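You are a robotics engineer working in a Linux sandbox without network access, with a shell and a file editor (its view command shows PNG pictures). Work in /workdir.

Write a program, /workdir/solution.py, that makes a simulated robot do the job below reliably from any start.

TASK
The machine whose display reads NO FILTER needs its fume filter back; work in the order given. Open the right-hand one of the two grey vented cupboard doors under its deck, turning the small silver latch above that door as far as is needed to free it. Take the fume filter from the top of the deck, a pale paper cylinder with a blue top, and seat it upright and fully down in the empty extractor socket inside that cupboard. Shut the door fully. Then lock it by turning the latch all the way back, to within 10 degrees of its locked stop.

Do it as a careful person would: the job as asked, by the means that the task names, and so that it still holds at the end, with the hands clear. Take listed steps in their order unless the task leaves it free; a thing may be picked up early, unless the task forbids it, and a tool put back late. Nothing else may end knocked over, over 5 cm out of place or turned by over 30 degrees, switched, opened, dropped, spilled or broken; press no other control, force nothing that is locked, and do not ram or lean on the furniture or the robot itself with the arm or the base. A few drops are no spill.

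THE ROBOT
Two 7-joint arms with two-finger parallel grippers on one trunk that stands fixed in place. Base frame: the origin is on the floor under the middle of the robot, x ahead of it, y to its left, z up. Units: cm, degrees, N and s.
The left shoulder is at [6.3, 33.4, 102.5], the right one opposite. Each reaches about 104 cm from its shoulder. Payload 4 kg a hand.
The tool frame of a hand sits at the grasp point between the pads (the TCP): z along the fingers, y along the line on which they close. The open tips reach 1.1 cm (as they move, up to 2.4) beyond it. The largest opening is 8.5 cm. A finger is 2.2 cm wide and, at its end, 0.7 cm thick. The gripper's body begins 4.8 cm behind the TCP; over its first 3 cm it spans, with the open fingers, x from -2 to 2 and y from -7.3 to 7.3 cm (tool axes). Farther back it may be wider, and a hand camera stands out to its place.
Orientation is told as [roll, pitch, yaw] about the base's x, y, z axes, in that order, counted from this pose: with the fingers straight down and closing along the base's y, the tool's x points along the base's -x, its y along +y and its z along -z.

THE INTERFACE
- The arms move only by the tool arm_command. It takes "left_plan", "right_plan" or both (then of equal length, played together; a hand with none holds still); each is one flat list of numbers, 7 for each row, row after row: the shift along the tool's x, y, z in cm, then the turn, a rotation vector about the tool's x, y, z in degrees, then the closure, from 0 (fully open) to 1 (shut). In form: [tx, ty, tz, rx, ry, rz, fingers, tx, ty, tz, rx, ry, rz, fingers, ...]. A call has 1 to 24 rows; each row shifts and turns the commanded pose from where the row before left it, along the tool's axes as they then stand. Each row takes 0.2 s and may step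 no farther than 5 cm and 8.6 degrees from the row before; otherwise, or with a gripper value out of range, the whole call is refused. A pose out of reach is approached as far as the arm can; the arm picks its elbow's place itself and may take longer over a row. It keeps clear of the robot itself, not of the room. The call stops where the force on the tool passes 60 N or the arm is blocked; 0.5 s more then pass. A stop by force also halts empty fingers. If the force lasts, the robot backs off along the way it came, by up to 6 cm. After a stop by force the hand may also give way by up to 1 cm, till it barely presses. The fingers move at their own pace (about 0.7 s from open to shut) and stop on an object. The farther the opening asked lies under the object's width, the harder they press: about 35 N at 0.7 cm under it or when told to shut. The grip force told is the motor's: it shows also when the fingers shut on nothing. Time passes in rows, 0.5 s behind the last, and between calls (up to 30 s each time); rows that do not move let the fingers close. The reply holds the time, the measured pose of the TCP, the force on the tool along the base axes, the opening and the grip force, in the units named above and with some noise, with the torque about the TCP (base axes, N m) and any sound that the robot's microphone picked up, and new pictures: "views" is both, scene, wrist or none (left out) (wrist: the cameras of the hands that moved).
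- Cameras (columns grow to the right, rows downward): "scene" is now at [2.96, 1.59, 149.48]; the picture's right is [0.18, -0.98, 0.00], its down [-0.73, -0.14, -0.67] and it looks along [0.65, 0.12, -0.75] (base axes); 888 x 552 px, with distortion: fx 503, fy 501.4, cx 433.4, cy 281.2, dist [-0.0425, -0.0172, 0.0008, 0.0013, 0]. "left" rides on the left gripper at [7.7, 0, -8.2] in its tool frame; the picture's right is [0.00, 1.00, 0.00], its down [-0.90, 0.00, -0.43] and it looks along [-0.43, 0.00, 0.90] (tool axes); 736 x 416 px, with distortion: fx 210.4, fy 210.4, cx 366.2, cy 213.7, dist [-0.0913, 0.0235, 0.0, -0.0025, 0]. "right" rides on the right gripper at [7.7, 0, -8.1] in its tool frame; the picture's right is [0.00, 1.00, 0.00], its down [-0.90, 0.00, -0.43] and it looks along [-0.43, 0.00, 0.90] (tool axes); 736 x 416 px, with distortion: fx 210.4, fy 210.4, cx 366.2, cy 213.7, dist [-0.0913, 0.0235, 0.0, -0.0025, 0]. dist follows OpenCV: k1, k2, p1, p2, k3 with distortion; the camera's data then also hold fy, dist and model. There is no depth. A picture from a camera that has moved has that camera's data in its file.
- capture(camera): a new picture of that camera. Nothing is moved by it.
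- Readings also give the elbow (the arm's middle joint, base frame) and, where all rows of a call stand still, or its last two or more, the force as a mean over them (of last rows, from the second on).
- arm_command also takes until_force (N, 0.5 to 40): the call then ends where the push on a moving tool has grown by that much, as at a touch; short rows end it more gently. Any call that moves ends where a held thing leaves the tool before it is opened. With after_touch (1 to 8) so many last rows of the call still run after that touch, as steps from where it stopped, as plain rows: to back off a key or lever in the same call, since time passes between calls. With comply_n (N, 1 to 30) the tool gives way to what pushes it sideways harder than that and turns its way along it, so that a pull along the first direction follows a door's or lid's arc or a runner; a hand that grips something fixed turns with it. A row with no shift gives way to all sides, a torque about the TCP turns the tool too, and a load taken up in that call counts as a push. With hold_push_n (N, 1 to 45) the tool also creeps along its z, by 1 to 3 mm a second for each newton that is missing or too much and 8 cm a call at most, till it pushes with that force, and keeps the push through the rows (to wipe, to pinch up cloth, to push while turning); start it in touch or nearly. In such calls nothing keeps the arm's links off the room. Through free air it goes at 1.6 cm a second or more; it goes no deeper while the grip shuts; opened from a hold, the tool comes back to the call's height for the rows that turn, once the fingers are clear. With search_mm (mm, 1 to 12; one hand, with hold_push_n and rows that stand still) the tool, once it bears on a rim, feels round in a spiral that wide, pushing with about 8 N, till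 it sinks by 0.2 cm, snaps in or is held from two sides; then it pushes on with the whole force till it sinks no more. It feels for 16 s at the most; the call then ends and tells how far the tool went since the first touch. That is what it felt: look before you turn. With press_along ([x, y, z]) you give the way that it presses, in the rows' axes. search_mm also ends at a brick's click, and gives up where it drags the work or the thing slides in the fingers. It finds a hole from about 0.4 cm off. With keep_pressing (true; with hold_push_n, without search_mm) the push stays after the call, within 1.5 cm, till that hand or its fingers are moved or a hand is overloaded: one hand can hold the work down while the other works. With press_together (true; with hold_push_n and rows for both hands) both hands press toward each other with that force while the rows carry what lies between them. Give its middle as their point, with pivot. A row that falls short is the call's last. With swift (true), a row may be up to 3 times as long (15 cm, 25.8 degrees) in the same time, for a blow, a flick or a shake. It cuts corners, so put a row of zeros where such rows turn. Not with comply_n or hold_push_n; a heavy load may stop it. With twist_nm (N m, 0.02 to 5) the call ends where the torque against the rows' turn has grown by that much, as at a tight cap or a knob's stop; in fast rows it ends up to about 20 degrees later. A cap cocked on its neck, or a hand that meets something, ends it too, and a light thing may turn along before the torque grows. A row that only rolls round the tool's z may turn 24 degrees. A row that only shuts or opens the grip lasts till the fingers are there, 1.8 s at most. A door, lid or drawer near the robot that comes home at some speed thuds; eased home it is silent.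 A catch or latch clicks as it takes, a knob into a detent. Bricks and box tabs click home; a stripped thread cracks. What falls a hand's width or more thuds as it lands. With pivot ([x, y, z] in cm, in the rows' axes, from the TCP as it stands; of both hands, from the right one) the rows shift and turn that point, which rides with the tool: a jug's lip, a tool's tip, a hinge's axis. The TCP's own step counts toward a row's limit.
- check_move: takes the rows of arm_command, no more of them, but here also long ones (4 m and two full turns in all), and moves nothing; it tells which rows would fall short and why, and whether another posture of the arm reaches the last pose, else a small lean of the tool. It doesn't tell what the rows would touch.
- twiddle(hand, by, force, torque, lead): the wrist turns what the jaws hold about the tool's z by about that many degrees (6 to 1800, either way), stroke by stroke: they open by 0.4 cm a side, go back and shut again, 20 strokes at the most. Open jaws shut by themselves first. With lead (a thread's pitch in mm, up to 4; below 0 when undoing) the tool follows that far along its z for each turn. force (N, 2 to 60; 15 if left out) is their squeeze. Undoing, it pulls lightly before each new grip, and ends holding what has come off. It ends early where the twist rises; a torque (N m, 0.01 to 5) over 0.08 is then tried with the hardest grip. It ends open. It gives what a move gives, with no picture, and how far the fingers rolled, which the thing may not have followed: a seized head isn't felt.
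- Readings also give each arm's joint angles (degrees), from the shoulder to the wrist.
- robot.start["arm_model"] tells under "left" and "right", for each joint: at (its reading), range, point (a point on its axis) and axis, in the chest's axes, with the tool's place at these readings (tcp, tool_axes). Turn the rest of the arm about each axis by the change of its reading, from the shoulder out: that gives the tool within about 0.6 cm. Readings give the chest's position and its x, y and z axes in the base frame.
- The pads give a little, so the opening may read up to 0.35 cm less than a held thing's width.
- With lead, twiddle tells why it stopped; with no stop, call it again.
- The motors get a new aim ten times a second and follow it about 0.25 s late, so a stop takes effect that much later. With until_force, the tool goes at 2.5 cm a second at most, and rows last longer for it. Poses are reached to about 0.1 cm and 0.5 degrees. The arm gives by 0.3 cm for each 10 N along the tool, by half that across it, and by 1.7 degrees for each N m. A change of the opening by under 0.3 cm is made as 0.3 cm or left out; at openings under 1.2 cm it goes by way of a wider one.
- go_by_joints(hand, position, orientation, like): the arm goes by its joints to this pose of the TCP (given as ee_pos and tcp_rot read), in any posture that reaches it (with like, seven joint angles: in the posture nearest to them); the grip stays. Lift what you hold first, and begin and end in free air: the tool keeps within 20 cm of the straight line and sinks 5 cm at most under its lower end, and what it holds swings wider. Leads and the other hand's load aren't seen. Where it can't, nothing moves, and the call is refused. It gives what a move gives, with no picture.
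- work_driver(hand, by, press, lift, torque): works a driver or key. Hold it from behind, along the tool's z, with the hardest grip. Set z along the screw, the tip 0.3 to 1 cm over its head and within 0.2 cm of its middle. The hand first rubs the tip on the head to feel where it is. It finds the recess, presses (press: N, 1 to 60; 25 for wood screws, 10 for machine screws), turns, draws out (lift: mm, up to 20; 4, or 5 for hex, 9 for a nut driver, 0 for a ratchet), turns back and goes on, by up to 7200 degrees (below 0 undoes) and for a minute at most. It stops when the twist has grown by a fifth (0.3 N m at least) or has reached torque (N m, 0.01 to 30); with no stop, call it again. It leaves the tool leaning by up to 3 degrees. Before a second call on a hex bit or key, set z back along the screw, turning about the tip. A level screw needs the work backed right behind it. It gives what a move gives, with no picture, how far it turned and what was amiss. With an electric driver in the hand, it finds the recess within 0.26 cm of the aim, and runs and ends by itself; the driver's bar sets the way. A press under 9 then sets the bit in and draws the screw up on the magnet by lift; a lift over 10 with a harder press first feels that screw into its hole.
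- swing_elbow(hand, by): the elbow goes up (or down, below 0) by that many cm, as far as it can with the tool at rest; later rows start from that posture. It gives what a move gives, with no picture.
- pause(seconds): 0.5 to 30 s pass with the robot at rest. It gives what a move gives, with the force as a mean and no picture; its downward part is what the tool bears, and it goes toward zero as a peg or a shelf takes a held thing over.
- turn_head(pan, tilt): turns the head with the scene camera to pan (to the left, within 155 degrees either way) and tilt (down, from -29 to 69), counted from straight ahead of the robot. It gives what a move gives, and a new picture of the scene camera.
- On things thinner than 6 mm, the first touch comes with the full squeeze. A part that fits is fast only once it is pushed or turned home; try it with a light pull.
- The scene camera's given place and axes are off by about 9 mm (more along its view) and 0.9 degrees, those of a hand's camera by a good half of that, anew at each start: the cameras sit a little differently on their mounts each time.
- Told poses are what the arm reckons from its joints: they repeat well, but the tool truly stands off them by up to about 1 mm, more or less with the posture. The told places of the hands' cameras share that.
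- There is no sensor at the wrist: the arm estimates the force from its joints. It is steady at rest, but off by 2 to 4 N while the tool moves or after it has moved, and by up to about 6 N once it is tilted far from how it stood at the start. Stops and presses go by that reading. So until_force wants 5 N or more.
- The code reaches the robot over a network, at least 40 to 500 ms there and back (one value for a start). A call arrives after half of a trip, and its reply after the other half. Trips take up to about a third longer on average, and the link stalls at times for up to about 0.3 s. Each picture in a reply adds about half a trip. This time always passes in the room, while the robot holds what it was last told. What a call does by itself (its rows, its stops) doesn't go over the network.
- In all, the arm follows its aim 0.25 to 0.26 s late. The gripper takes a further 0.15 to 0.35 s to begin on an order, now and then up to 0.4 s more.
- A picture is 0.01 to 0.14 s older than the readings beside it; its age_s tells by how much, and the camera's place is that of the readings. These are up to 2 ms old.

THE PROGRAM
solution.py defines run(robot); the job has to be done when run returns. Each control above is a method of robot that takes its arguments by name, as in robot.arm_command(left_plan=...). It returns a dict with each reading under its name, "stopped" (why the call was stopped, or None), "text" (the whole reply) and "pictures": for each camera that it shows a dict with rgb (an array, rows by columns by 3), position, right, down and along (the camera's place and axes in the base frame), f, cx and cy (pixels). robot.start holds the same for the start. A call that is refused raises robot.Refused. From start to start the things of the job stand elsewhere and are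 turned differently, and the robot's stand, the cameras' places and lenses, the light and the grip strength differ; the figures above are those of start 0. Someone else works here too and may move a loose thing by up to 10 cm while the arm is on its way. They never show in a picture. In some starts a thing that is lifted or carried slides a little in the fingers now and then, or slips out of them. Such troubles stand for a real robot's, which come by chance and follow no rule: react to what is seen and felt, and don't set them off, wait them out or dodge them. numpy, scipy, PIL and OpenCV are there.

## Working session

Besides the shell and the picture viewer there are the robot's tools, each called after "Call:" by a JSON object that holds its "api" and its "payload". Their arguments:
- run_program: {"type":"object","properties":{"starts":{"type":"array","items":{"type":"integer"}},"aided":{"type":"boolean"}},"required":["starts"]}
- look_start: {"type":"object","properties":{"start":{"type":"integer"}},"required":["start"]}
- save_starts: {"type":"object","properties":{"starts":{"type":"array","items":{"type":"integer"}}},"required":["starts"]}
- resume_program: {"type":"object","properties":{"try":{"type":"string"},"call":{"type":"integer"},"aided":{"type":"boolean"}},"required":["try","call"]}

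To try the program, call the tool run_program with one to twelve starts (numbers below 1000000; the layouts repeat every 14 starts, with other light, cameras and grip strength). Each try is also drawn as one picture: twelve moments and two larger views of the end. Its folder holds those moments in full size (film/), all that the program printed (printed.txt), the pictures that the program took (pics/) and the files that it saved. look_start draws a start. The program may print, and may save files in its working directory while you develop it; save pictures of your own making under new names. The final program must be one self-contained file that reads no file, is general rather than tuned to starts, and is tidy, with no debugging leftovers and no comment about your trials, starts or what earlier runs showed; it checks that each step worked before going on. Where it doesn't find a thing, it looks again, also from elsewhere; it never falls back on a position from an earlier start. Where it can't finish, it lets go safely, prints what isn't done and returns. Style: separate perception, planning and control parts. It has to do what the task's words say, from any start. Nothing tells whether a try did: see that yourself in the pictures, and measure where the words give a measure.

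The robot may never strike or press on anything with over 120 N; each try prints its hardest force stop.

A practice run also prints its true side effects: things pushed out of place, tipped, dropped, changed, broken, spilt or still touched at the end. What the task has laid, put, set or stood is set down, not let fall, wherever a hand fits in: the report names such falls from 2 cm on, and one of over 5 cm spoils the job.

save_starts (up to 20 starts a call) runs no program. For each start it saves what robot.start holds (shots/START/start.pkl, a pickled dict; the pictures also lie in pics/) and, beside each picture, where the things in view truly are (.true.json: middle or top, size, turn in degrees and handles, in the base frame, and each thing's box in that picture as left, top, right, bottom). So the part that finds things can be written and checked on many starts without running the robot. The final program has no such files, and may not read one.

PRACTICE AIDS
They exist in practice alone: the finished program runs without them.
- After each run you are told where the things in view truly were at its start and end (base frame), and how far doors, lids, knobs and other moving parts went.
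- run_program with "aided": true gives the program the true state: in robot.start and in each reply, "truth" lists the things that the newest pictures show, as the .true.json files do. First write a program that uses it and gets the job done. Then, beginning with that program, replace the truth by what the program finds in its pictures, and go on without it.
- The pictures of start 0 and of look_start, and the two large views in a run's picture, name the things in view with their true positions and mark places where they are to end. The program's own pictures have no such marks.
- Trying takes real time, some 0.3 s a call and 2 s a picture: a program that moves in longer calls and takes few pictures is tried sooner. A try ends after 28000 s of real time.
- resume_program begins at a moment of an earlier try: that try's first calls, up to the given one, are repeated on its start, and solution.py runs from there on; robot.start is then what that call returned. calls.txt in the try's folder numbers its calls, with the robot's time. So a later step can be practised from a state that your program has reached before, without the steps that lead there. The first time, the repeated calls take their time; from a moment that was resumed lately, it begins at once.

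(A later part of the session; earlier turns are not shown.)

```bash
cd /workdir; cat src/e_job.py; cat dev/devtools.py
```

```text
class Job:
    """The steps of the job. Each looks at how things stand, so it can be tried again after withdraw."""

    def __init__(self, robot):
        self.robot = robot
        readings = dict(robot.start)
        self.left, self.right = Arm(robot, "left", readings), Arm(robot, "right", readings)
        self.right_at_start = self.right.joints
        self.room = None
        self.socket = None          # the middle of its floor, in the machine frame
        self.filter_inside = False  # whether the filter may have been left in the cupboard
        JOB.append(self)  # DEV

    # ---- Getting about ----

    def at(self, local):
        return self.room.machine @ local

    def local(self, frame):
        return inv(self.room.machine) @ frame

    def clearance(self, arm, standing=None):
        """The least gap round the arm as a function of its joints, with the filter standing there."""
        other = self.left if arm is self.right else self.right
        balls = [np.column_stack(other.chain.balls(other.joints, FULL_OPENING))]
        balls += [] if standing is None else [filter_balls(standing)]
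        load = () if arm.grip is None else filter_balls(inv(arm.grip))
        return lambda joints: self.room.clearance(*arm.chain.balls(joints, arm.opening, load), np.vstack(balls))

    def travel_to(self, arm, posture, standing=None):
        route, gap = plan_route(arm.chain, self.clearance(arm, standing), arm.joints, posture)
        print("travel", len(route), round(gap, 1))  # DEV
        if gap < 0.3:
            raise Trouble(f"the {arm.side} arm has no free way")
        arm.go_through(route)

    def travel(self, arm, goal, then=(), standing=None):
        """Goes to a pose, in a posture from which the arm can go on through the poses that follow."""
        choice = choose_posture(arm.chain, self.clearance(arm, standing), goal, then)
        if choice is None:
            raise Trouble(f"the {arm.side} arm can't get where it has to")
        self.travel_to(arm, choice[1], standing)

    def carry(self, arm, poses, then):
        """Takes the filter straight from pose to pose if the way is free, else round to the last of them."""
        track = arm.chain.trace(arm.joints, poses)
        if track is not None and self.clearance(arm)(track).min() > 1 and arm.chain.trace(track[-1], then) is not None:
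            arm.move(poses, rest=1)
        else:
            print("! carry by joints")  # DEV
            self.travel(arm, poses[-1], then)

    def turn_head(self, pan, tilt):
        picture = self.robot.turn_head(pan=float(pan), tilt=float(tilt))["pictures"]["scene"]
        keep(self.right, picture)  # DEV
        return View(picture)

    def look_toward(self, place):
        x, y, z = apply(self.room.machine, place) - self.robot.start["pictures"]["scene"]["position"]
        return self.turn_head(np.degrees(np.arctan2(y, x)), np.degrees(np.arctan2(-z, np.hypot(x, y))))

    def withdraw(self):
        """Lets go, with the filter put back on the deck, and takes the hands into free air."""
        for arm in (self.left, self.right) if self.room else ():
            if arm.grip is not None and arm.opening < 5:
                arm.grip = None
            x, y, z = self.local(arm.tool)[:3, 3]
            inside = self.room.door_angle > 60 and y > -9 and z < DOOR_TOP
            if arm.grip is not None:
                if inside:
                    mouth = self.at(before_socket(self.socket, 25)) @ arm.grip
                    arm.follow([raised(arm.tool, mouth[2, 3] - z), mouth], step=1.5)
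                self.put_on_deck(arm)
            elif inside or self.clearance(arm)(arm.joints) < 6:
                arm.set_opening(min(arm.opening + 3, FULL_OPENING))
                way = self.at(pose(axes=ENTRY))[:3, 1] * -(y + 12)
                arm.follow([pose(way) @ arm.tool if inside else backed_off(arm.tool, 8)], step=1.5)

    # ---- The machine and its latch ----

    def find_machine(self):
        if norm(self.left.joints - PARKED) > 5:
            self.left.go_through([PARKED])
        for tilt in (45, 33):
            for pan in (25, -10, 60, -45, 95, -80):
                view = self.turn_head(pan, tilt)
                for machine in find_machines(view):
                    if asks_for_filter(view, machine):
                        self.room = Room(machine)
                        return
        raise Trouble("no display in sight reads NO FILTER")

    def find_latch(self):
        arm = self.right
        arm.set_opening(FULL_OPENING)
        for look in (pose((0, -13, 83), aim(0, 10)), pose((-4, -15, 86), aim(10, 20)), at_latch(10)):
            self.travel(arm, self.at(look))
            machine = find_front(arm.look(), self.room.machine)
            if machine is not None and arm.mount is not None:
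                self.room.machine = machine
                return
        raise Trouble("the latch doesn't show")

    def look_at_latch(self):
        arm = self.right
        arm.closure = 0.0
        for look in (at_latch(6), raised(at_latch(5.5), -2.5), raised(at_latch(7), 2)):
            arm.move([self.at(look)], rest=2)
            view = arm.look()
            machine = find_front(view, self.room.machine)
            angle = latch_angle(view, self.room.machine if machine is None else machine)
            if angle is not None:
                self.room.machine = self.room.machine if machine is None else machine
                return angle
        raise Trouble("the latch's fin doesn't show")

    def turn_latch(self, goal, tolerance):
        arm = self.right
        self.travel(arm, self.at(at_latch(10)), [self.at(at_latch(2, angle)) for angle in (-5, 95)])
        angle = self.look_at_latch()
        if abs(angle - goal) > tolerance:
            arm.closure = 0.7
            arm.move([self.at(at_latch(4, angle))], rest=1)
            if not arm.touch([self.at(at_latch(1.2, angle))], 6):
                raise Trouble("the fingers didn't meet the latch")
            distance = LATCH[1] - self.local(arm.tool)[1, 3] + 0.65
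            print("latch touch", distance - 0.65)  # DEV
            arm.move([self.at(at_latch(distance, angle))], rest=1)
            arm.set_opening(0)
            arm.follow([self.at(at_latch(distance, goal))], swing=3.0, twist_nm=0.45)
            arm.set_opening(2.5)
            arm.move([backed_off(arm.tool, 3)])
            angle = self.look_at_latch()
        arm.move([self.at(at_latch(12))])
        if abs(angle - goal) > tolerance:
            raise Trouble(f"the latch stands at {angle:.0f} degrees")

    def unlock(self):
        self.turn_latch(LATCH_FREE - 3, 10)

    def lock(self):
        self.turn_latch(LATCH_LOCKED - 2, 7)

    # ---- The door ----

    def pull_door(self):
        arm, first = self.right, self.room.door_angle
        arm.set_opening(4.5)
        handle = self.at(at_handle(first))
        self.travel(arm, backed_off(handle, 8), [handle, self.at(at_handle(AJAR))])
        arm.move([handle], step=1.0, until_force=10)
        arm.set_opening(0)
        if not 0.7 < arm.opening < 1.8:
            raise Trouble("the fingers missed the door's handle")
        angles = np.append(first + np.arange(0.5, 4, 1), np.arange(first + 5, AJAR + 1, 2))
        arm.follow([self.at(at_handle(angle)) for angle in angles], comply_n=12)
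        if arm.opening > 0.7:
            angles = np.arange(0, 60, 0.5)
            apart = [norm(self.at(at_handle(angle))[:3, 3] - arm.tool[:3, 3]) for angle in angles]
            self.room.door_angle = angles[np.argmin(apart)]
        arm.set_opening(4.5)
        arm.move([backed_off(arm.tool, 5)])
        if self.room.door_angle < AJAR - 8:
            raise Trouble("the door didn't come open")

    def look_at_door(self):
        for height in (7, 12, 4):
            self.right.move([self.at(over_door(self.room.door_angle, height))], rest=1)
            angle = door_angle(self.right.look(), self.room.machine)
            if angle is not None:
                self.room.door_angle = angle
                return angle
        raise Trouble("the door's top edge doesn't show")

    def swing_door(self, goal):
        """Leads the door by its top edge, loosely between the fingers."""
        arm, first = self.right, self.room.door_angle
        arm.set_opening(6)
        way = [self.at(over_door(angle, -0.6)) for angle in np.linspace(first, goal, 4)]
        self.travel(arm, self.at(over_door(first, 7)), way)
        first = self.look_at_door()
        arm.move([self.at(over_door(first, 3))])
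        arm.move([self.at(over_door(first, -0.6))], step=1.0, until_force=10)
        arm.set_opening(2.8)
        arm.follow([self.at(over_door(angle, -0.6)) for angle in np.linspace(first, goal, 21)[1:]])
        x, y, _ = self.local(arm.tool)[:3, 3] - HINGE
        self.room.door_angle = np.degrees(np.arctan2(-y, x) + np.mean(DOOR_FACES) / STRADDLE)
        arm.set_opening(6)
        if abs(self.look_at_door() - goal) > 6:
            raise Trouble(f"the door stands at {self.room.door_angle:.0f} degrees")

    def open_door(self):
        if self.room.door_angle < AJAR - 8:
            self.pull_door()
        self.swing_door(WIDE_OPEN)

    def shut_door(self):
        arm = self.right
        if self.room.door_angle > NEARLY_SHUT + 6:
            self.swing_door(NEARLY_SHUT)
        first = self.room.door_angle + 12
        arm.set_opening(0)
        self.travel(arm, self.at(pushing_door(first)), [self.at(pushing_door(angle)) for angle in (first / 2, 0)])
        arm.follow([self.at(pushing_door(angle)) for angle in np.arange(first, 5, -2)], step=1.0, until_force=12)
        for force in (10, 16) if not arm.readings["stopped"] else ():
            touched = arm.touch([self.at(pushing_door(angle)) for angle in np.arange(self.pushed_to(), -3, -1)], force)
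            if touched and self.pushed_to() < 1.2:
                break
        self.room.door_angle = max(self.pushed_to(), 0.0)
        print("pushed to", self.pushed_to())  # DEV
        arm.move([backed_off(arm.tool, 7)])
        if self.room.door_angle > 1.2:
            raise Trouble(f"the door stopped {self.room.door_angle:.0f} degrees short")

    def pushed_to(self):
        """The door's angle if the fingertips are against it."""
        x, y, _ = apply(self.local(self.right.tool), TIP_REACH * Z) - HINGE
        return np.degrees(np.arctan2(DOOR_FACES[0] - y, x))

    # ---- The filter ----

    def go_to_mouth(self):
        arm, middle = self.right, np.array([-1.5, 13, SOCKET_FLOOR]) if self.socket is None else self.socket
        arm.set_opening(FULL_OPENING)
        self.travel(arm, self.at(before_socket(middle, 25, 3)) @ GRIP, [self.at(before_socket(middle, 0, 0)) @ GRIP])
        return middle

    def find_socket(self):
        arm = self.right
        middle = self.go_to_mouth()
        mouth = arm.tool
        for shift in ((0, 0, 0), (0, 6, 3), (-4, 5, 0)):
            arm.move([self.at(pose(shift)) @ self.local(mouth)], rest=1)
            seen = find_socket(arm.look(), apply(self.room.machine, middle), 11)
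            if seen is not None:
                arm.move([self.at(before_socket(apply(inv(self.room.machine), seen), 9, 2)) @ GRIP], step=1.5, rest=2)
                seen = find_socket(arm.look(), seen, 2)
                arm.move([mouth])
            if seen is not None:
                self.socket = apply(inv(self.room.machine), seen)
                print("socket at", self.socket)  # DEV
                return
        raise Trouble("the empty socket doesn't show")

    def find_filter(self):
        """Looks over the deck, if need be with the right arm out of the way."""
        for out_of_the_way, place in ((False, (-15, 15, 90)), (True, (-5, 15, 90)), (True, (-45, 15, 90))):
            if out_of_the_way:
                self.room.filter_anywhere = True
                self.travel_to(self.right, self.right_at_start)
            frame = filter_on_deck(self.look_toward(place), self.room.machine)
            if frame is not None:
                self.room.filter_anywhere = False
                return frame
        raise Trouble("the filter isn't on the deck")

    def take(self, arm, frame):
        """Closes in on the filter from its standoff, looking on the way, and grips it."""
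        for stage, reach in ((NEAR, 11), (GRIP, 5)):
            seen = filter_near(arm.look(), frame, reach)
            if seen is None or norm(apply(seen, 7 * Z) - apply(frame, 7 * Z)) > reach / 2:
                raise Trouble("the filter isn't where it was")
            frame = turned_like(seen, frame)
            arm.move([frame @ pose(inv(frame)[1] @ arm.tool[:, 3] * Y) @ GRIP, frame @ stage], step=1.5, rest=2)
        seen = filter_in_hand(arm.look(), frame)
        if seen is None or norm((inv(seen) @ arm.tool)[:2, 3]) > 0.8:
            raise Trouble("the filter isn't between the fingers")
        arm.set_opening(0)
        if not 5.6 < arm.opening < 6.8:
            raise Trouble("the fingers didn't close on the filter")
        arm.grip = inv(seen) @ arm.tool

    def fetch(self, arm, frame):
        arm.set_opening(FULL_OPENING)
        self.travel(arm, frame @ STANDOFF, [frame @ GRIP], standing=frame)
        self.take(arm, frame)
        arm.move([raised(arm.tool, 3 if lean(frame) < 45 else 10)], step=1.0, rest=1)

    def check_grip(self, arm):
        """Sees how the filter now sits in the fingers."""
        seen = filter_in_hand(arm.look(), arm.tool @ inv(GRIP)) if arm.opening > 5 else None
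        if seen is None:
            raise Trouble("the filter has slipped")
        arm.grip = inv(seen) @ arm.tool
        print("grip", arm.grip[:3, 3], "pitch", -np.degrees(np.arcsin(arm.grip[2, 2])).round(1), "foot", self.local(seen)[:3, 3], "lean", lean(seen).round(1))  # DEV
        return seen

    def put_on_deck(self, arm):
        """Stands the filter on the free part of the deck."""
        x, y, z = self.local(self.check_grip(arm))[:3, 3]
        spot = self.at(pose((np.clip(x, -22, 4), np.clip(y, 7, 14), DECK_HEIGHT)))
        frame = choose_side(arm.chain, self.clearance(arm, None), raised(spot, 3))
        if frame is None:
            raise Trouble("the filter can't be put on the deck")
        above = frame @ arm.grip
        self.carry(arm, [raised(arm.tool, max(above[2, 3] - arm.tool[2, 3], 0)), above], [raised(above, -4)])
        self.check_grip(arm)
        arm.move([raised(frame, -2) @ arm.grip], step=1.0)
        if not arm.touch([raised(frame, -4.5) @ arm.grip], 7):
            raise Trouble("the filter didn't come down on the deck")
        self.let_go(arm, 14)

    def let_go(self, arm, distance):
        frame, arm.grip = arm.tool @ inv(arm.grip), None
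        arm.set_opening(FULL_OPENING)
        arm.move([pose(2 * Z - distance * unit(frame[:3, 1] * [1, 1, 0])) @ arm.tool], step=1.0, rest=2)

    def bring_filter(self):
        """Takes the filter from the deck to the mouth of the cupboard."""
        arm, frame = self.right, self.find_filter()
        side = choose_side(arm.chain, self.clearance(arm), frame) if lean(frame) < 45 else None
        if side is None:
            self.stand_within_reach(frame)
            raise Trouble("the filter had to be stood anew")
        self.fetch(arm, side)
        x, y, z = self.local(self.check_grip(arm))[:3, 3]
        mouth = self.at(before_socket(self.socket, 25))
        high = pose((*mouth[:2, 3], DECK_HEIGHT + 3), mouth[:3, :3])
        halfway = between(side, high, np.inf, 1 + norm(rotvec(side[:3, :3].T @ high[:3, :3])) / 2)[0]
        edge = pose(apply(self.room.machine, ((2 * x - 6) / 3, min(y, 3), DECK_HEIGHT + 3)), halfway[:3, :3])
        self.carry(arm, [edge @ arm.grip], [])
        self.check_hold()
        self.carry(arm, [high @ arm.grip, mouth @ arm.grip], [self.at(before_socket(self.socket, 0, 0)) @ arm.grip])

    def stand_within_reach(self, frame):
        """Stands up a filter that lies, or brings nearer one that the right hand can't take."""
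        for arm in (self.right, self.left):
            side = choose_side(arm.chain, self.clearance(arm), frame)
            if side is not None:
                self.fetch(arm, side)
                return self.put_on_deck(arm)
        raise Trouble("neither hand can take the filter")

    def check_hold(self):
        seen = self.check_grip(self.right)
        if not fits_cupboard(self.right.grip):
            raise Trouble("the filter has slid too far in the fingers")
        return seen

    def lower_into_socket(self):
        arm = self.right

        def holding(distance, height=OVER_RIM):
            return self.at(before_socket(self.socket, distance, height)) @ arm.grip

        for search_mm in (0, 0, 6, 10):
            arm.move([holding(0)], step=0.5, rest=1)
            arm.touch([holding(0, -1.2)], 8)
            if search_mm:
                arm.follow([], rest=4, hold_push_n=12, search_mm=search_mm, press_along=(-arm.tool[2, :3]).tolist())
            if self.check_grip(arm)[2, 3] < SOCKET_FLOOR + 0.5:
                return
            print("! on the rim")  # DEV
            arm.move([raised(arm.tool, 1.3)], step=0.5, rest=1)
            self.check_hold()
        raise Trouble("the filter doesn't go down into the socket")

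    def carry_in(self):
        arm = self.right
        for here, ahead in ((25, 9), (9, 0)):
            self.check_hold()
            arm.move([self.at(before_socket(self.socket, distance)) @ arm.grip for distance in (here, ahead)],
                     step=1.5, rest=1, **({} if ahead else {"until_force": 10}))
        self.check_grip(arm)

    def seated(self):
        """Whether the right hand's camera shows the filter upright and fully down in the socket."""
        socket = self.at(pose(self.socket))
        seen = filter_near(self.right.look(), socket, 2.1, 3.3)
        print("seated", None if seen is None else (seen[:3, 3] - socket[:3, 3], lean(seen)))  # DEV
        return seen is not None and lean(seen) < 6 and seen[2, 3] < SOCKET_FLOOR + 0.7

    def seat_filter(self):
        arm = self.right
        if self.socket is None:
            self.find_socket()
        self.bring_filter()
        self.carry_in()
        self.lower_into_socket()
        self.let_go(arm, 9)
        seated = self.seated()
        arm.move([self.at(before_socket(self.socket, 25, 3)) @ GRIP])
        asks = asks_for_filter(self.look_toward(DISPLAY - 15 * Z), self.room.machine)
        print("asks", asks)  # DEV
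        if asks or (asks is None and not seated):
            raise Trouble("the filter isn't seated")


def run(robot):
    job = Job(robot)
    steps = [("find the machine", job.find_machine, 1), ("find the latch", job.find_latch, 2),
             ("unlock the door", job.unlock, 3), ("open the door", job.open_door, 3),
             ("seat the filter", job.seat_filter, 8), ("shut the door", job.shut_door, 3),
             ("lock the door", job.lock, 3)]
    for index, (_, step, attempts) in enumerate(steps):
        for _ in range(attempts):
            try:
                print("STEP", step.__name__)  # DEV
                step()
                break
            except (Trouble, robot.Refused) as trouble:
                reason = trouble
                print("! trouble:", trouble, job.right.readings["time"])  # DEV
            try:
                job.withdraw()
            except (Trouble, robot.Refused) as trouble:
                reason = trouble
                print("! trouble in withdraw:", trouble)  # DEV
        else:
            print(f"Not done: {', '.join(name for name, _, _ in steps[index:])} ({reason}).")
            return
def trace(arm, reply, tool, count):
    np.set_printoptions(precision=2, suppress=True, linewidth=250)
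    e = inv(tool) @ arm.tool
    extra = [l for l in reply["text"].split("\n") if not l.startswith(("left_", "right_", "chest", "head", "time", "stopped", "right joints", "left joints", "truth"))]
    print("  rows", count, "t", reply["time"], "err", e[:3, 3], "q", arm.joints.round(), "F", arm.read("ft_force"), "open", arm.opening, arm.read("grip_force"), (reply["stopped"] or "")[:110], extra or "")




import builtins, pickle, sys, traceback
np.set_printoptions(precision=2, suppress=True, linewidth=250)
SHOTS = []
def print(*a, **k):
    with open('log.txt', 'a') as f: builtins.print(*a, **k, file=f)
    if a and isinstance(a[0], str) and a[0].startswith(('Not done', '!')): builtins.print(*a)
def keep(arm, picture):
    p = dict(picture); p['rgb'] = cv2.imencode('.png', p['rgb'])[1]
    tag = f"{len(SHOTS)}_{sys._getframe(2).f_code.co_name}"; print('PIC', tag)
    SHOTS.append(dict(tag=tag, pic=p, tool=arm.tool, opening=arm.opening, mount=arm.mount, M=JOB[0].room.machine if JOB[0].room else None))
    pickle.dump(SHOTS, open('shots.pkl', 'wb'))
JOB = []
```

```bash
cd /workdir; for s in 0 1 2 3 5 6 7 9 10 11 12 13; do echo "== $s"; grep "pushed to\|^front\|latch touch\|^grip\|^!\|^seated\|^asks\|^travel" runs/011_start$s/log.txt | tr '\n' ';' | cut -c1-1800; echo; done
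```

```text
== 0
travel 3 7.2;front [ 0.51  1.31 -0.68] 1.0 0.9953764;travel 1 7.7;front [ 0.01 -0.24  0.36] 1.0 0.99428153;latch touch 2.249410689158684;front [0.02 0.01 0.05] 1.0 0.98514223;travel 3 5.3;travel 3 3.1;travel 3 4.3;travel 3 4.5;grip [-0.01  0.2   6.56] pitch 15.0 foot [13.4   3.75 88.87] lean 0.3;grip [-0.01  0.17  6.53] pitch 15.0 foot [ 6.91  3.06 89.08] lean 0.0;grip [-0.    0.19  6.52] pitch 15.0 foot [ -5.74 -11.48  55.43] lean 0.3;grip [-0.04  0.21  6.54] pitch 14.9 foot [-3.18  4.3  55.57] lean 0.0;grip [-0.06  0.21  6.54] pitch 14.8 foot [-1.6  13.17 55.46] lean 0.1;grip [-0.03  0.19  6.54] pitch 14.7 foot [-1.63 13.32 51.48] lean 0.2;seated (array([ 0.18,  0.31, -0.08]), np.float64(0.42216812208346316));asks False;travel 3 4.5;travel 3 4.8;pushed to 0.44370642535349036;travel 1 6.5;front [-0.02 -0.05 -0.06] 1.0 0.98487;latch touch 2.2177271568670394;front [ 0.    0.09 -0.04] 1.0 0.9901383;

== 1
travel 1 5.8;front [-1.71 -0.46 -0.71] 1.0 0.9743507;travel 1 7.3;front [ 0.05 -0.05 -0.01] 1.0 0.997884;latch touch 2.510324882321176;front [-0.01  0.02  0.01] 1.0 0.9948922;travel 3 5.2;travel 3 2.8;travel 3 4.0;travel 3 4.4;grip [ 0.   -0.01  6.53] pitch 15.0 foot [-9.72 23.87 88.96] lean 0.1;grip [ 0.01 -0.02  6.51] pitch 15.0 foot [-8.5   3.02 88.88] lean 0.2;grip [-0.01 -0.01  6.49] pitch 15.0 foot [ -5.82 -11.43  55.48] lean 0.1;grip [-0.02 -0.    6.53] pitch 14.9 foot [-2.95  4.13 55.55] lean 0.0;grip [-0.01 -0.02  6.54] pitch 14.8 foot [-1.39 13.07 55.53] lean 0.1;grip [-0.01  0.03  6.55] pitch 14.1 foot [-1.24 13.31 51.48] lean 0.3;seated (array([ 0.26,  0.17, -0.03]), np.float64(0.43445788671474617));asks False;travel 3 4.4;travel 3 4.7;pushed to 1.0240733023845365;travel 1 6.4;front [-0.   -0.02  0.06] 1.0 0.991667;latch touch 2.5106218827153883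;front [ 0.04 -0.04 -0.1 ] 1.0 0.9878482;

== 2
travel 3 6.6;front [-0.12  2.83  0.4 ] 1.0 0.98372513;travel 1 8.1;front [ 0.03 -0.35  0.15] 1.0 0.9639728;latch touch 2.6644084779347184;front [ 0.01  0.02 -0.12] 1.0 0.99075776;travel 3 5.1;travel 3 2.6;travel 3 4.3;travel 3 4.4;grip [-0.    0.11  6.58] pitch 14.8 foot [-30.98  15.52  89.13] lean 0.2;grip [-0.01  0.06  6.57] pitch 15.0 foot [-22.55   3.06  88.82] lean 0.4;grip [-0.02  0.03  6.56] pitch 15.1 foot [ -5.9  -11.55  55.53] lean 0.1;grip [-0.03  0.11  6.54] pitch 14.6 foot [-3.03  3.85 55.66] lean 0.4;grip [0.02 0.16 6.61] pitch 14.4 foot [-1.57 12.91 55.54] lean 0.4;grip [-0.03  0.19  6.57] pitch 13.8 foot [-1.46 12.95 51.57] lean 0.4;seated (array([ 0.19,  0.28, -0.05]), np.float64(0.7938831830950558));asks False;travel 3 4.6;travel 3 4.8;pushed to 1.3179610651733034;! trouble: the door stopped 1 degrees short 241.7;travel 1 5.7;pushed to 1.3023252175366111;! trouble: the door stopped 1 degrees short 253.1;travel 1 5.7;pushed to 1.2591248801573955;! trouble: the door stopped 1 degrees short 264.8;

== 3
travel 3 8.4;front [-0.18  0.87 -0.67] 1.0 0.97476506;travel 1 8.1;front [-0.04  0.03  0.31] 1.0 0.9928129;latch touch 2.699099192236102;front [-0.02 -0.05 -0.12] 1.0 0.9830087;travel 3 5.3;travel 3 3.0;travel 3 4.4;travel 3 4.6;grip [-0.    0.01  6.55] pitch 15.2 foot [-9.73 11.14 89.01] lean 0.1;grip [-0.   -0.21  9.61] pitch 15.9 foot [-8.49  3.39 86.06] lean 0.7;! trouble: the filter has slid too far in the fingers 153.5;grip [-0.   -0.22  9.61] pitch 15.9 foot [-8.47  3.4  86.06] lean 0.7;! trouble in withdraw: the filter can't be put on the deck;! trouble: neither hand can take the filter 153.5;grip [-0.01 -0.2   9.61] pitch 15.8 foot [-8.47  3.36 86.06] lean 0.6;! trouble in withdraw: the filter can't be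 put on the deck;! trouble: neither hand can take the filter 153.5;grip [-0.02 -0.19  9.61] pitch 15.7 foot [-8.47  3.35 86.06] lean 0.6;! trouble in withdraw: the filter can't be put on the deck;! trouble: neither hand can take the filter 153.5;grip [-0.03 -0.21  9.61] pitch 15.9 foot [-8.45  3.39 86.05] lean 0.7;! trouble in withdraw: the filter can't be put on the deck;! trouble: neither hand can take the filter 153.5;grip [-0.03 -0.2   9.61] pitch 15.8 foot [-8.46  3.36 86.05] lean 0.6;! trouble in withdraw: the filter can't be put on the deck;! trouble: neither hand can take the filter 153.5;grip [-0.04 -0.2   9.61] pitch 15.8 foot [-8.44  3.36 86.06] lean 0.6;! trouble in withdraw: the filter can't be put on the deck;! trouble: neither hand can take the filter 153.5;grip [-0.05 -0.2   9.61] pitch 15.8 foot [-8.43  3.36 86.06] lean 0.6;! trouble in withdraw: the filter can't be put on the deck;! trouble: neither hand can take the filter 153.5;grip [-0.05 -0.21  9.61] pitch 15.8 foot [-8.43  3.37 86.06] lean 0.6;! trouble in withdraw: the filter can't be put o

== 5
travel 3 5.8;front [ 0.08 -0.05  0.6 ] 1.0 0.9501731;travel 1 7.8;front [-0.02  0.03 -0.24] 1.0 0.9842332;latch touch 2.3895751624465804;front [-0.03 -0.01  0.19] 1.0 0.96809;travel 3 5.1;travel 3 2.8;travel 3 4.2;travel 3 4.1;grip [0.03 0.04 6.45] pitch 15.0 foot [-35.09   2.83  89.01] lean 0.3;grip [-0.05  0.08  6.48] pitch 14.8 foot [-25.24   2.75  88.98] lean 0.4;grip [-0.02  0.04  6.38] pitch 15.2 foot [ -5.74 -11.39  55.48] lean 0.3;grip [-0.02  0.13  6.42] pitch 14.7 foot [-2.91  4.18 55.45] lean 0.4;grip [-0.01  0.15  6.4 ] pitch 14.4 foot [-1.44 13.06 55.48] lean 0.2;grip [-0.02  0.09  6.44] pitch 14.1 foot [-1.23 13.45 51.49] lean 0.5;seated (array([ 0.25,  0.11, -0.01]), np.float64(0.9189778222075615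));asks False;travel 3 4.6;travel 3 4.7;pushed to 0.7311853785446174;travel 1 6.4;front [ 0.04 -0.02 -0.03] 1.0 0.99211234;latch touch 2.3071977410556856;front [ 0.01 -0.02 -0.09] 1.0 0.9502473;

== 6
travel 3 6.2;front [ 0.68  1.57 -0.95] 1.0 0.94334483;travel 1 8.1;front [ 0.04 -0.16  0.4 ] 1.0 0.98485106;latch touch 2.4431973118680235;front [ 0.01  0.06 -0.13] 1.0 0.9579765;travel 3 5.3;travel 3 2.7;travel 3 4.2;travel 3 4.4;grip [-0.02  0.12  6.49] pitch 14.6 foot [ 3.68 13.45 88.99] lean 0.4;grip [0.01 0.11 6.49] pitch 14.7 foot [ 0.48  2.97 89.08] lean 0.2;grip [-0.05  0.23  6.45] pitch 14.8 foot [ -6.01 -11.61  55.34] lean 0.4;grip [-0.03  0.34  6.45] pitch 14.1 foot [-3.16  4.03 55.35] lean 0.9;grip [-0.04  0.35  6.51] pitch 13.8 foot [-1.79 13.01 55.44] lean 0.2;grip [-0.04  0.28  6.49] pitch 13.2 foot [-1.67 13.1  51.48] lean 0.8;seated (array([0.17, 0.27, 0.  ]), np.float64(0.6755712779050003));asks False;travel 3 4.1;travel 3 4.7;pushed to 0.7308357364883736;travel 1 6.5;front [ 0.01 -0.03  0.05] 1.0 0.97253126;latch touch 2.474903458785957;front [-0.   -0.05  0.01] 1.0 0.97306126;

== 7
travel 3 6.0;front [-0.33  2.16  0.96] 1.0 0.8841834;travel 1 8.1;front [ 0.06 -0.44  0.16] 1.0 0.8870335;latch touch 2.347834610064422;front [-0.02  0.05 -0.09] 1.0 0.910803;travel 3 5.3;travel 3 2.8;travel 3 4.2;travel 1 4.1;grip [0.02 0.03 6.57] pitch 14.8 foot [-2.79  6.01 88.92] lean 0.8;grip [-0.01  0.02  6.6 ] pitch 14.7 foot [-3.8   2.99 89.05] lean 0.3;grip [-0.01 -0.02  6.54] pitch 15.0 foot [ -6.   -11.31  55.42] lean 0.8;grip [-0.04  0.1   6.56] pitch 14.4 foot [-3.17  4.33 55.44] lean 0.9;grip [-0.04  0.11  6.57] pitch 14.1 foot [-1.69 13.19 55.37] lean 0.2;grip [-0.02  0.05  6.57] pitch 14.2 foot [-1.6  13.53 51.39] lean 0.3;seated (array([0.27, 0.27, 0.01]), np.float64(0.38874003130654927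));asks False;travel 3 4.3;travel 3 4.8;pushed to 0.6825042260551636;travel 1 6.5;front [ 0.01  0.   -0.03] 1.0 0.91907233;latch touch 2.4045397760429355;front [ 0.02 -0.05 -0.05] 1.0 0.83498603;

== 9
travel 3 8.9;front [-0.83 -1.39 -0.69] 1.0 0.9824551;travel 1 8.1;front [0.02 0.01 0.16] 1.0 0.9881518;latch touch 2.5262872938573695;front [ 0.01 -0.11 -0.15] 1.0 0.96881455;travel 3 5.3;travel 3 3.2;travel 3 4.1;travel 3 4.4;grip [-0.03  0.15  6.51] pitch 15.4 foot [ 4.86 16.44 88.94] lean 0.2;grip [-0.03  0.14  6.46] pitch 15.5 foot [ 1.27  3.03 88.87] lean 0.3;grip [-0.04  0.12  6.44] pitch 15.6 foot [ -5.87 -11.48  55.62] lean 0.3;grip [-0.04  0.21  6.49] pitch 15.2 foot [-3.15  4.15 55.54] lean 0.4;grip [-0.02  0.21  6.5 ] pitch 14.9 foot [-1.62 13.13 55.53] lean 0.3;grip [-0.05  0.15  6.46] pitch 14.6 foot [-1.43 13.29 51.48] lean 0.1;seated (array([ 0.16,  0.17, -0.08]), np.float64(0.3458423558666215));asks False;travel 3 4.4;travel 3 4.8;pushed to 0.6922829846974043;travel 1 6.5;front [ 0.02  0.05 -0.04] 1.0 0.97971326;latch touch 2.4467635218022368;front [ 0.01 -0.03  0.01] 1.0 0.9809553;

== 10
travel 3 6.1;front [-0.74  1.66  0.7 ] 1.0 0.9463806;travel 1 8.1;front [-0.01 -0.21  0.14] 1.0 0.8630352;latch touch 2.468161747936233;front [ 0.02  0.03 -0.01] 1.0 0.95321876;travel 3 5.2;travel 3 2.6;travel 3 4.2;travel 3 4.4;grip [ 0.04 -0.05  6.65] pitch 15.0 foot [-3.43 19.07 88.96] lean 0.3;grip [ 0.01 -0.07  6.61] pitch 14.9 foot [-4.24  3.02 89.04] lean 0.4;grip [ 0.01 -0.03  6.6 ] pitch 14.9 foot [ -5.61 -11.51  55.51] lean 0.1;grip [ 0.01 -0.01  6.59] pitch 14.7 foot [-3.03  4.22 55.43] lean 0.3;grip [ 0.02 -0.02  6.6 ] pitch 14.7 foot [-1.48 13.11 55.46] lean 0.3;grip [-0.03 -0.02  6.65] pitch 13.7 foot [-1.41 13.15 51.49] lean 0.7;seated (array([0.09, 0.15, 0.02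]), np.float64(0.33657070267187694));asks False;travel 3 4.4;travel 3 4.8;pushed to 1.010376156240606;travel 1 6.4;front [-0.01 -0.02 -0.04] 1.0 0.86965996;latch touch 2.4989812598277625;front [ 0.01  0.06 -0.02] 1.0 0.8894232;

== 11
travel 3 6.7;front [-0.66 -0.84 -0.14] 1.0 0.8710461;travel 1 8.1;front [ 0.03 -0.15 -0.05] 1.0 0.887428;latch touch 2.6510070420214946;front [ 0.01  0.05 -0.02] 1.0 0.9445912;travel 3 5.3;travel 3 2.6;travel 3 4.0;travel 3 4.2;grip [-0.    0.02  6.61] pitch 15.1 foot [-29.99  19.69  89.01] lean 0.4;grip [ 0.03 -0.03  6.61] pitch 15.4 foot [-21.9    3.09  89.01] lean 0.4;grip [-0.01 -0.02  6.5 ] pitch 15.5 foot [ -5.92 -11.76  55.71] lean 0.2;grip [-0.06  0.05  6.54] pitch 15.1 foot [-3.15  4.09 55.59] lean 0.4;grip [-0.03  0.08  6.55] pitch 14.7 foot [-1.49 12.85 55.52] lean 0.5;grip [-0.04  0.08  6.56] pitch 14.7 foot [-1.52 13.06 51.53] lean 0.2;seated (array([ 0.21,  0.27, -0.04]), np.float64(0.6495823341550011));asks False;travel 3 4.4;travel 3 4.8;pushed to 1.296149576804879;! trouble: the door stopped 1 degrees short 267.8;travel 1 5.7;pushed to 1.3049967680576446;! trouble: the door stopped 1 degrees short 280.7;travel 1 5.7;pushed to 1.3124909153261668;! trouble: the door stopped 1 degrees short 293.6;

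== 12
travel 3 5.9;front [0.1  1.38 0.73] 1.0 0.88828784;travel 1 8.1;front [-0.01 -0.17  0.12] 1.0 0.94434404;latch touch 2.6243004018179805;front [ 0.    0.03 -0.21] 1.0 0.93953204;travel 3 5.3;travel 3 3.0;travel 3 3.9;travel 3 3.9;grip [-0.01  0.07  6.56] pitch 15.2 foot [-34.3   17.59  88.98] lean 0.2;grip [-0.03  0.02  6.55] pitch 15.2 foot [-24.82   3.    89.04] lean 0.5;grip [-0.04  0.01  6.5 ] pitch 15.3 foot [ -6.01 -11.79  55.47] lean 0.3;grip [-0.05  0.16  6.53] pitch 14.6 foot [-3.13  3.87 55.47] lean 0.9;grip [-0.04  0.19  6.5 ] pitch 14.2 foot [-1.53 12.75 55.53] lean 0.5;grip [0.01 0.18 6.5 ] pitch 13.5 foot [-1.57 12.96 51.55] lean 0.7;seated (array([0.05, 0.22, 0.04]), np.float64(0.5864066732164293));asks False;travel 3 4.3;travel 3 4.7;pushed to 1.197956589522161;travel 1 6.4;front [ 0.01 -0.04  0.11] 1.0 0.9778606;latch touch 2.6209566490408394;front [0.01 0.04 0.  ] 1.0 0.95197517;

== 13
travel 3 6.5;front [-1.78 -0.82 -0.03] 1.0 0.95246917;travel 1 7.4;front [0.01 0.07 0.  ] 1.0 0.98823094;latch touch 2.3447503074169633;front [-0.02  0.02  0.04] 1.0 0.9942371;travel 3 5.3;travel 3 3.0;travel 3 4.4;travel 3 4.8;grip [0.14 0.09 6.47] pitch 15.2 foot [-12.28  18.    88.93] lean 0.3;grip [0.15 0.05 6.44] pitch 15.1 foot [-10.16   3.    89.02] lean 0.1;grip [0.12 0.17 6.42] pitch 14.8 foot [ -5.87 -11.53  55.33] lean 0.2;grip [0.1  0.24 6.45] pitch 14.4 foot [-3.08  4.27 55.35] lean 0.5;grip [0.1  0.25 6.5 ] pitch 14.3 foot [-1.53 13.24 55.34] lean 0.2;grip [0.1  0.23 6.47] pitch 14.5 foot [-1.42 13.39 51.53] lean 0.4;seated (array([0.1 , 0.09, 0.  ]), np.float64(0.4353519370897078));asks False;travel 3 4.6;travel 3 4.7;pushed to 0.5842589273983922;travel 1 6.5;front [ 0.01 -0.04  0.11] 1.0 0.9920061;latch touch 2.284873661046622;front [ 0.01 -0.06 -0.14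] 1.0 0.97346765;
```

```bash
cd /workdir; grep -A40 "STEP shut_door" runs/011_start2/log.txt | cut -c1-330 | head -50; ls runs/011_start2
```

```text
STEP shut_door
  rows 4 t 183.9 err [-0.05 -0.04  0.04] q [ 38.  96.   6. 105.  -2. -96.  -7.] F [-3.7  2.9 -3. ] open 6.01 0.2  
travel 3 4.6
  joints t 191.8 [ 36.  66.   9. 114.  -1. -49. -12.] off 1.1
  joints t 196.1 [ 43.  20.   1. 118.   2.  20. -10.] off 1.0
  joints t 197.4 [ 51.  30.  -0. 115.   1.  31.  -8.] off 1.5
  rows 2 t 198.4 err [-0.01  0.06 -0.01] q [ 49.  30.  -2. 114.   2.  31.  -9.] F [ 0.3 -0.4  0.5] open 6.01 0.1  
PIC 20_look_at_door
door [91. -0.] 0.69267446
  rows 2 t 199.8 err [-0.09 -0.    0.08] q [ 49.  35.  -1. 116.   2.  24.  -9.] F [0.2 2.2 1.5] open 6.01 0.0  
  rows 4 t 201.9 err [ 0.1   0.05 -0.  ] q [ 50.  40.  -0. 117.   3.  18. -10.] F [-0.5 -0.5  2.6] open 6.01 0.1  
  rows 4 t 203.9 err [-0.01  0.   -0.01] q [ 50.  40.  -0. 117.   3.  18.  -9.] F [-1.2 -0.9  2.5] open 2.79 0.1  
  rows 20 t 208.6 err [-0.03 -0.02 -0.06] q [  9.  62. -28.  69.  24.  55.  67.] F [-0.5  0.1  0.4] open 2.79 0.1  
  rows 4 t 210.6 err [-0.02 -0.03  0.04] q [  9.  61. -28.  69.  24.  55.  67.] F [-0.9  0.4  0.2] open 6.01 0.0  
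  rows 5 t 212.2 err [ 0.01 -0.01  0.01] q [  8.  56. -30.  66.  22.  63.  68.] F [1.5 0.  0.2] open 6.01 0.1  
PIC 21_look_at_door
door [28.7 -0.2] 0.81699634
  rows 4 t 214.8 err [-0.01 -0.01  0.03] q [  8.  56. -30.  66.  22.  63.  68.] F [ 0.9 -0.1  0.3] open 0.0 24.9  
travel 3 4.8
  joints t 221.1 [ 10.  45. -21.  87.  17.  46.  56.] off 0.4
  joints t 224.8 [ 22.  56. -17. 117.  -0. -11.  24.] off 0.9
  joints t 227.8 [ 32.  65.   0. 126.  -8. -56.  -2.] off 0.7
  rows 19 t 235.3 err [-0.03 -0.04 -0.04] q [ 23.  79.   2. 100.  12. -66.  -3.] F [-4.2  1.3  0.6] open 0.0 25.0  
  rows 17 t 238.4 err [-0.56  0.38 -1.78] q [ 22.  81.   2.  96.  14. -68.  -3.] F [-5.9  1.7 -0.6] open 0.0 25.4 stopped in row 12 (right hand): the force on the tool changed by as much as was asked; the commanded pose now  ['heard: click']
  rows 10 t 240.4 err [-0.43  0.25 -1.82] q [ 23.  81.   2.  96.  14. -68.  -3.] F [-5.2  0.8  0.2] open 0.0 25.2 stopped in row 7 (right hand): the force on the tool changed by as much as was asked; the commanded pose now l 
pushed to 1.3179610651733034
  rows 3 t 241.7 err [0.1  0.02 0.1 ] q [ 21.  78.   3. 110.  15. -79.  -0.] F [-3.3  2.8 -1.8] open 0.0 25.2  
! trouble: the door stopped 1 degrees short 241.7
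STEP shut_door
  rows 4 t 243.1 err [-0.03 -0.    0.01] q [ 21.  78.   3. 110.  15. -79.  -0.] F [-3.5  2.4 -1.9] open 0.0 25.0  
travel 1 5.7
  joints t 244.7 [ 22.  75.   0. 108.   8. -65.   0.] off 0.6
  rows 5 t 247.0 err [-0.07  0.07 -0.04] q [ 22.  79.   0. 100.  12. -66.  -1.] F [-4.4  2.  -0.5] open 0.0 25.1  
  rows 17 t 250.1 err [-0.49  0.24 -1.69] q [ 22.  81.   0.  96.  14. -67.  -1.] F [-6.2 -0.9 -2.6] open 0.0 24.7 stopped in row 12 (right hand): the force on the tool changed by as much as was asked; the commanded pose now  
  rows 9 t 251.9 err [-0.37  0.39 -1.8 ] q [ 21.  81.   0.  96.  14. -68.  -1.] F [-6.4 -0.8 -1.6] open 0.0 24.9 stopped in row 6 (right hand): the force on the tool changed by as much as was asked; the commanded pose now l 
pushed to 1.3023252175366111
  rows 3 t 253.1 err [ 0.   -0.07  0.08] q [ 19.  79.   1. 110.  15. -79.   1.] F [-3.2  3.2 -1.6] open 0.0 25.2  
! trouble: the door stopped 1 degrees short 253.1
STEP shut_door
  rows 4 t 254.5 err [ 0.01 -0.   -0.  ] q [ 19.  79.   1. 110.  16. -79.   1.] F [-3.2  3.  -1. ] open 0.0 24.7  
travel 1 5.7
  joints t 256.1 [ 22.  75.   0. 108.   8. -65.   0.] off 0.4
  rows 5 t 258.5 err [-0.05 -0.01  0.  ] q [ 22.  79.   0. 100.  11. -66.  -0.] F [-4.3  1.5 -1.2] open 0.0 25.1  
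  rows 17 t 261.6 err [-0.54  0.42 -1.72] q [ 21.  81.   0.  96.  14. -67.  -1.] F [-4.6  1.5 -0.4] open 0.0 25.0 stopped in row 13 (right hand): the force on the tool changed by as much as was asked; the commanded pose now  
  rows 9 t 263.4 err [-0.36  0.21 -1.8 ] q [ 21.  81.   0.  96.  14. -68.  -1.] F [-7.6  0.6  0.1] open 0.0 25.1 stopped in row 6 (right hand): the force on the tool changed by as much as was asked; the commanded pose now l 
pushed to 1.2591248801573955
  rows 3 t 264.8 err [-0.04 -0.02  0.06] q [ 19.  79.   1. 110.  15. -79.   2.] F [-4.6  1.8 -2. ] open 0.0 25.1  
! trouble: the door stopped 1 degrees short 264.8
Not done: shut the door, lock the door (the door stopped 1 degrees short).
calls.txt
film
film.png
log.txt
pics
printed.txt
shots.pkl
solution.py
```

```bash
cd /workdir; cat dev/shots.py; grep "^PIC" runs/011_start3/log.txt | tr '\n' ' '; python3 dev/shots.py 011_start2 2 1.0 8_find_socket 9_find_socket 15_check_grip 17_check_grip; grep "^PIC" runs/011_start2/log.txt | tr '\n' ' '
```

```text
import pickle,cv2,numpy as np,glob,sys
def load(run):
    S=pickle.load(open(glob.glob(f'/workdir/runs/{run}*/shots.pkl')[0],'rb'))
    for s in S: s['pic']['rgb']=cv2.imdecode(s['pic']['rgb'],1)
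    return S
def sheet(ims,cols,out='/workdir/pics/z.png',scale=1):
    ims=[cv2.resize(i,None,fx=scale,fy=scale,interpolation=cv2.INTER_AREA) for i in ims]
    h=max(i.shape[0] for i in ims);w=max(i.shape[1] for i in ims)
    c=np.zeros((-(-len(ims)//cols)*h,cols*w,3),np.uint8)
    for k,i in enumerate(ims): c[k//cols*h:k//cols*h+i.shape[0],k%cols*w:k%cols*w+i.shape[1]]=i
    cv2.imwrite(out,c[:,:,::-1])
def label(im,t):
    im=im.copy();cv2.putText(im,t,(4,20),0,0.7,(255,255,0),2);return im
if __name__=='__main__':
    S=load(sys.argv[1]);sheet([label(s['pic']['rgb'],s['tag']) for s in S if s['tag'] in sys.argv[4:]],int(sys.argv[2]),scale=float(sys.argv[3]))
PIC 0_find_machine PIC 1_find_latch PIC 2_look_at_latch PIC 3_look_at_latch PIC 4_look_at_door PIC 5_look_at_door PIC 6_find_socket PIC 7_find_socket PIC 8_look_toward PIC 9_take PIC 10_take PIC 11_take PIC 12_check_grip PIC 13_check_grip PIC 14_check_grip PIC 15_look_toward PIC 16_check_grip PIC 17_look_toward PIC 18_check_grip PIC 19_look_toward PIC 20_check_grip PIC 21_look_toward PIC 22_check_grip PIC 23_look_toward PIC 24_check_grip PIC 25_look_toward PIC 26_check_grip PIC 27_look_toward PIC 28_check_grip PIC 0_find_machine PIC 1_find_latch PIC 2_look_at_latch PIC 3_look_at_latch PIC 4_look_at_door PIC 5_look_at_door PIC 6_find_socket PIC 7_find_socket PIC 8_look_toward PIC 9_take PIC 10_take PIC 11_take PIC 12_check_grip PIC 13_check_grip PIC 14_check_grip PIC 15_check_grip PIC 16_check_grip PIC 17_check_grip PIC 18_seated PIC 19_look_toward PIC 20_look_at_door PIC 21_look_at_door 
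```

```bash
cd /workdir; python3 dev/shots.py 011_start2 2 1.0 6_find_socket 7_find_socket 14_check_grip 15_check_grip 18_seated 8_look_toward
```

```text
(no output)
```

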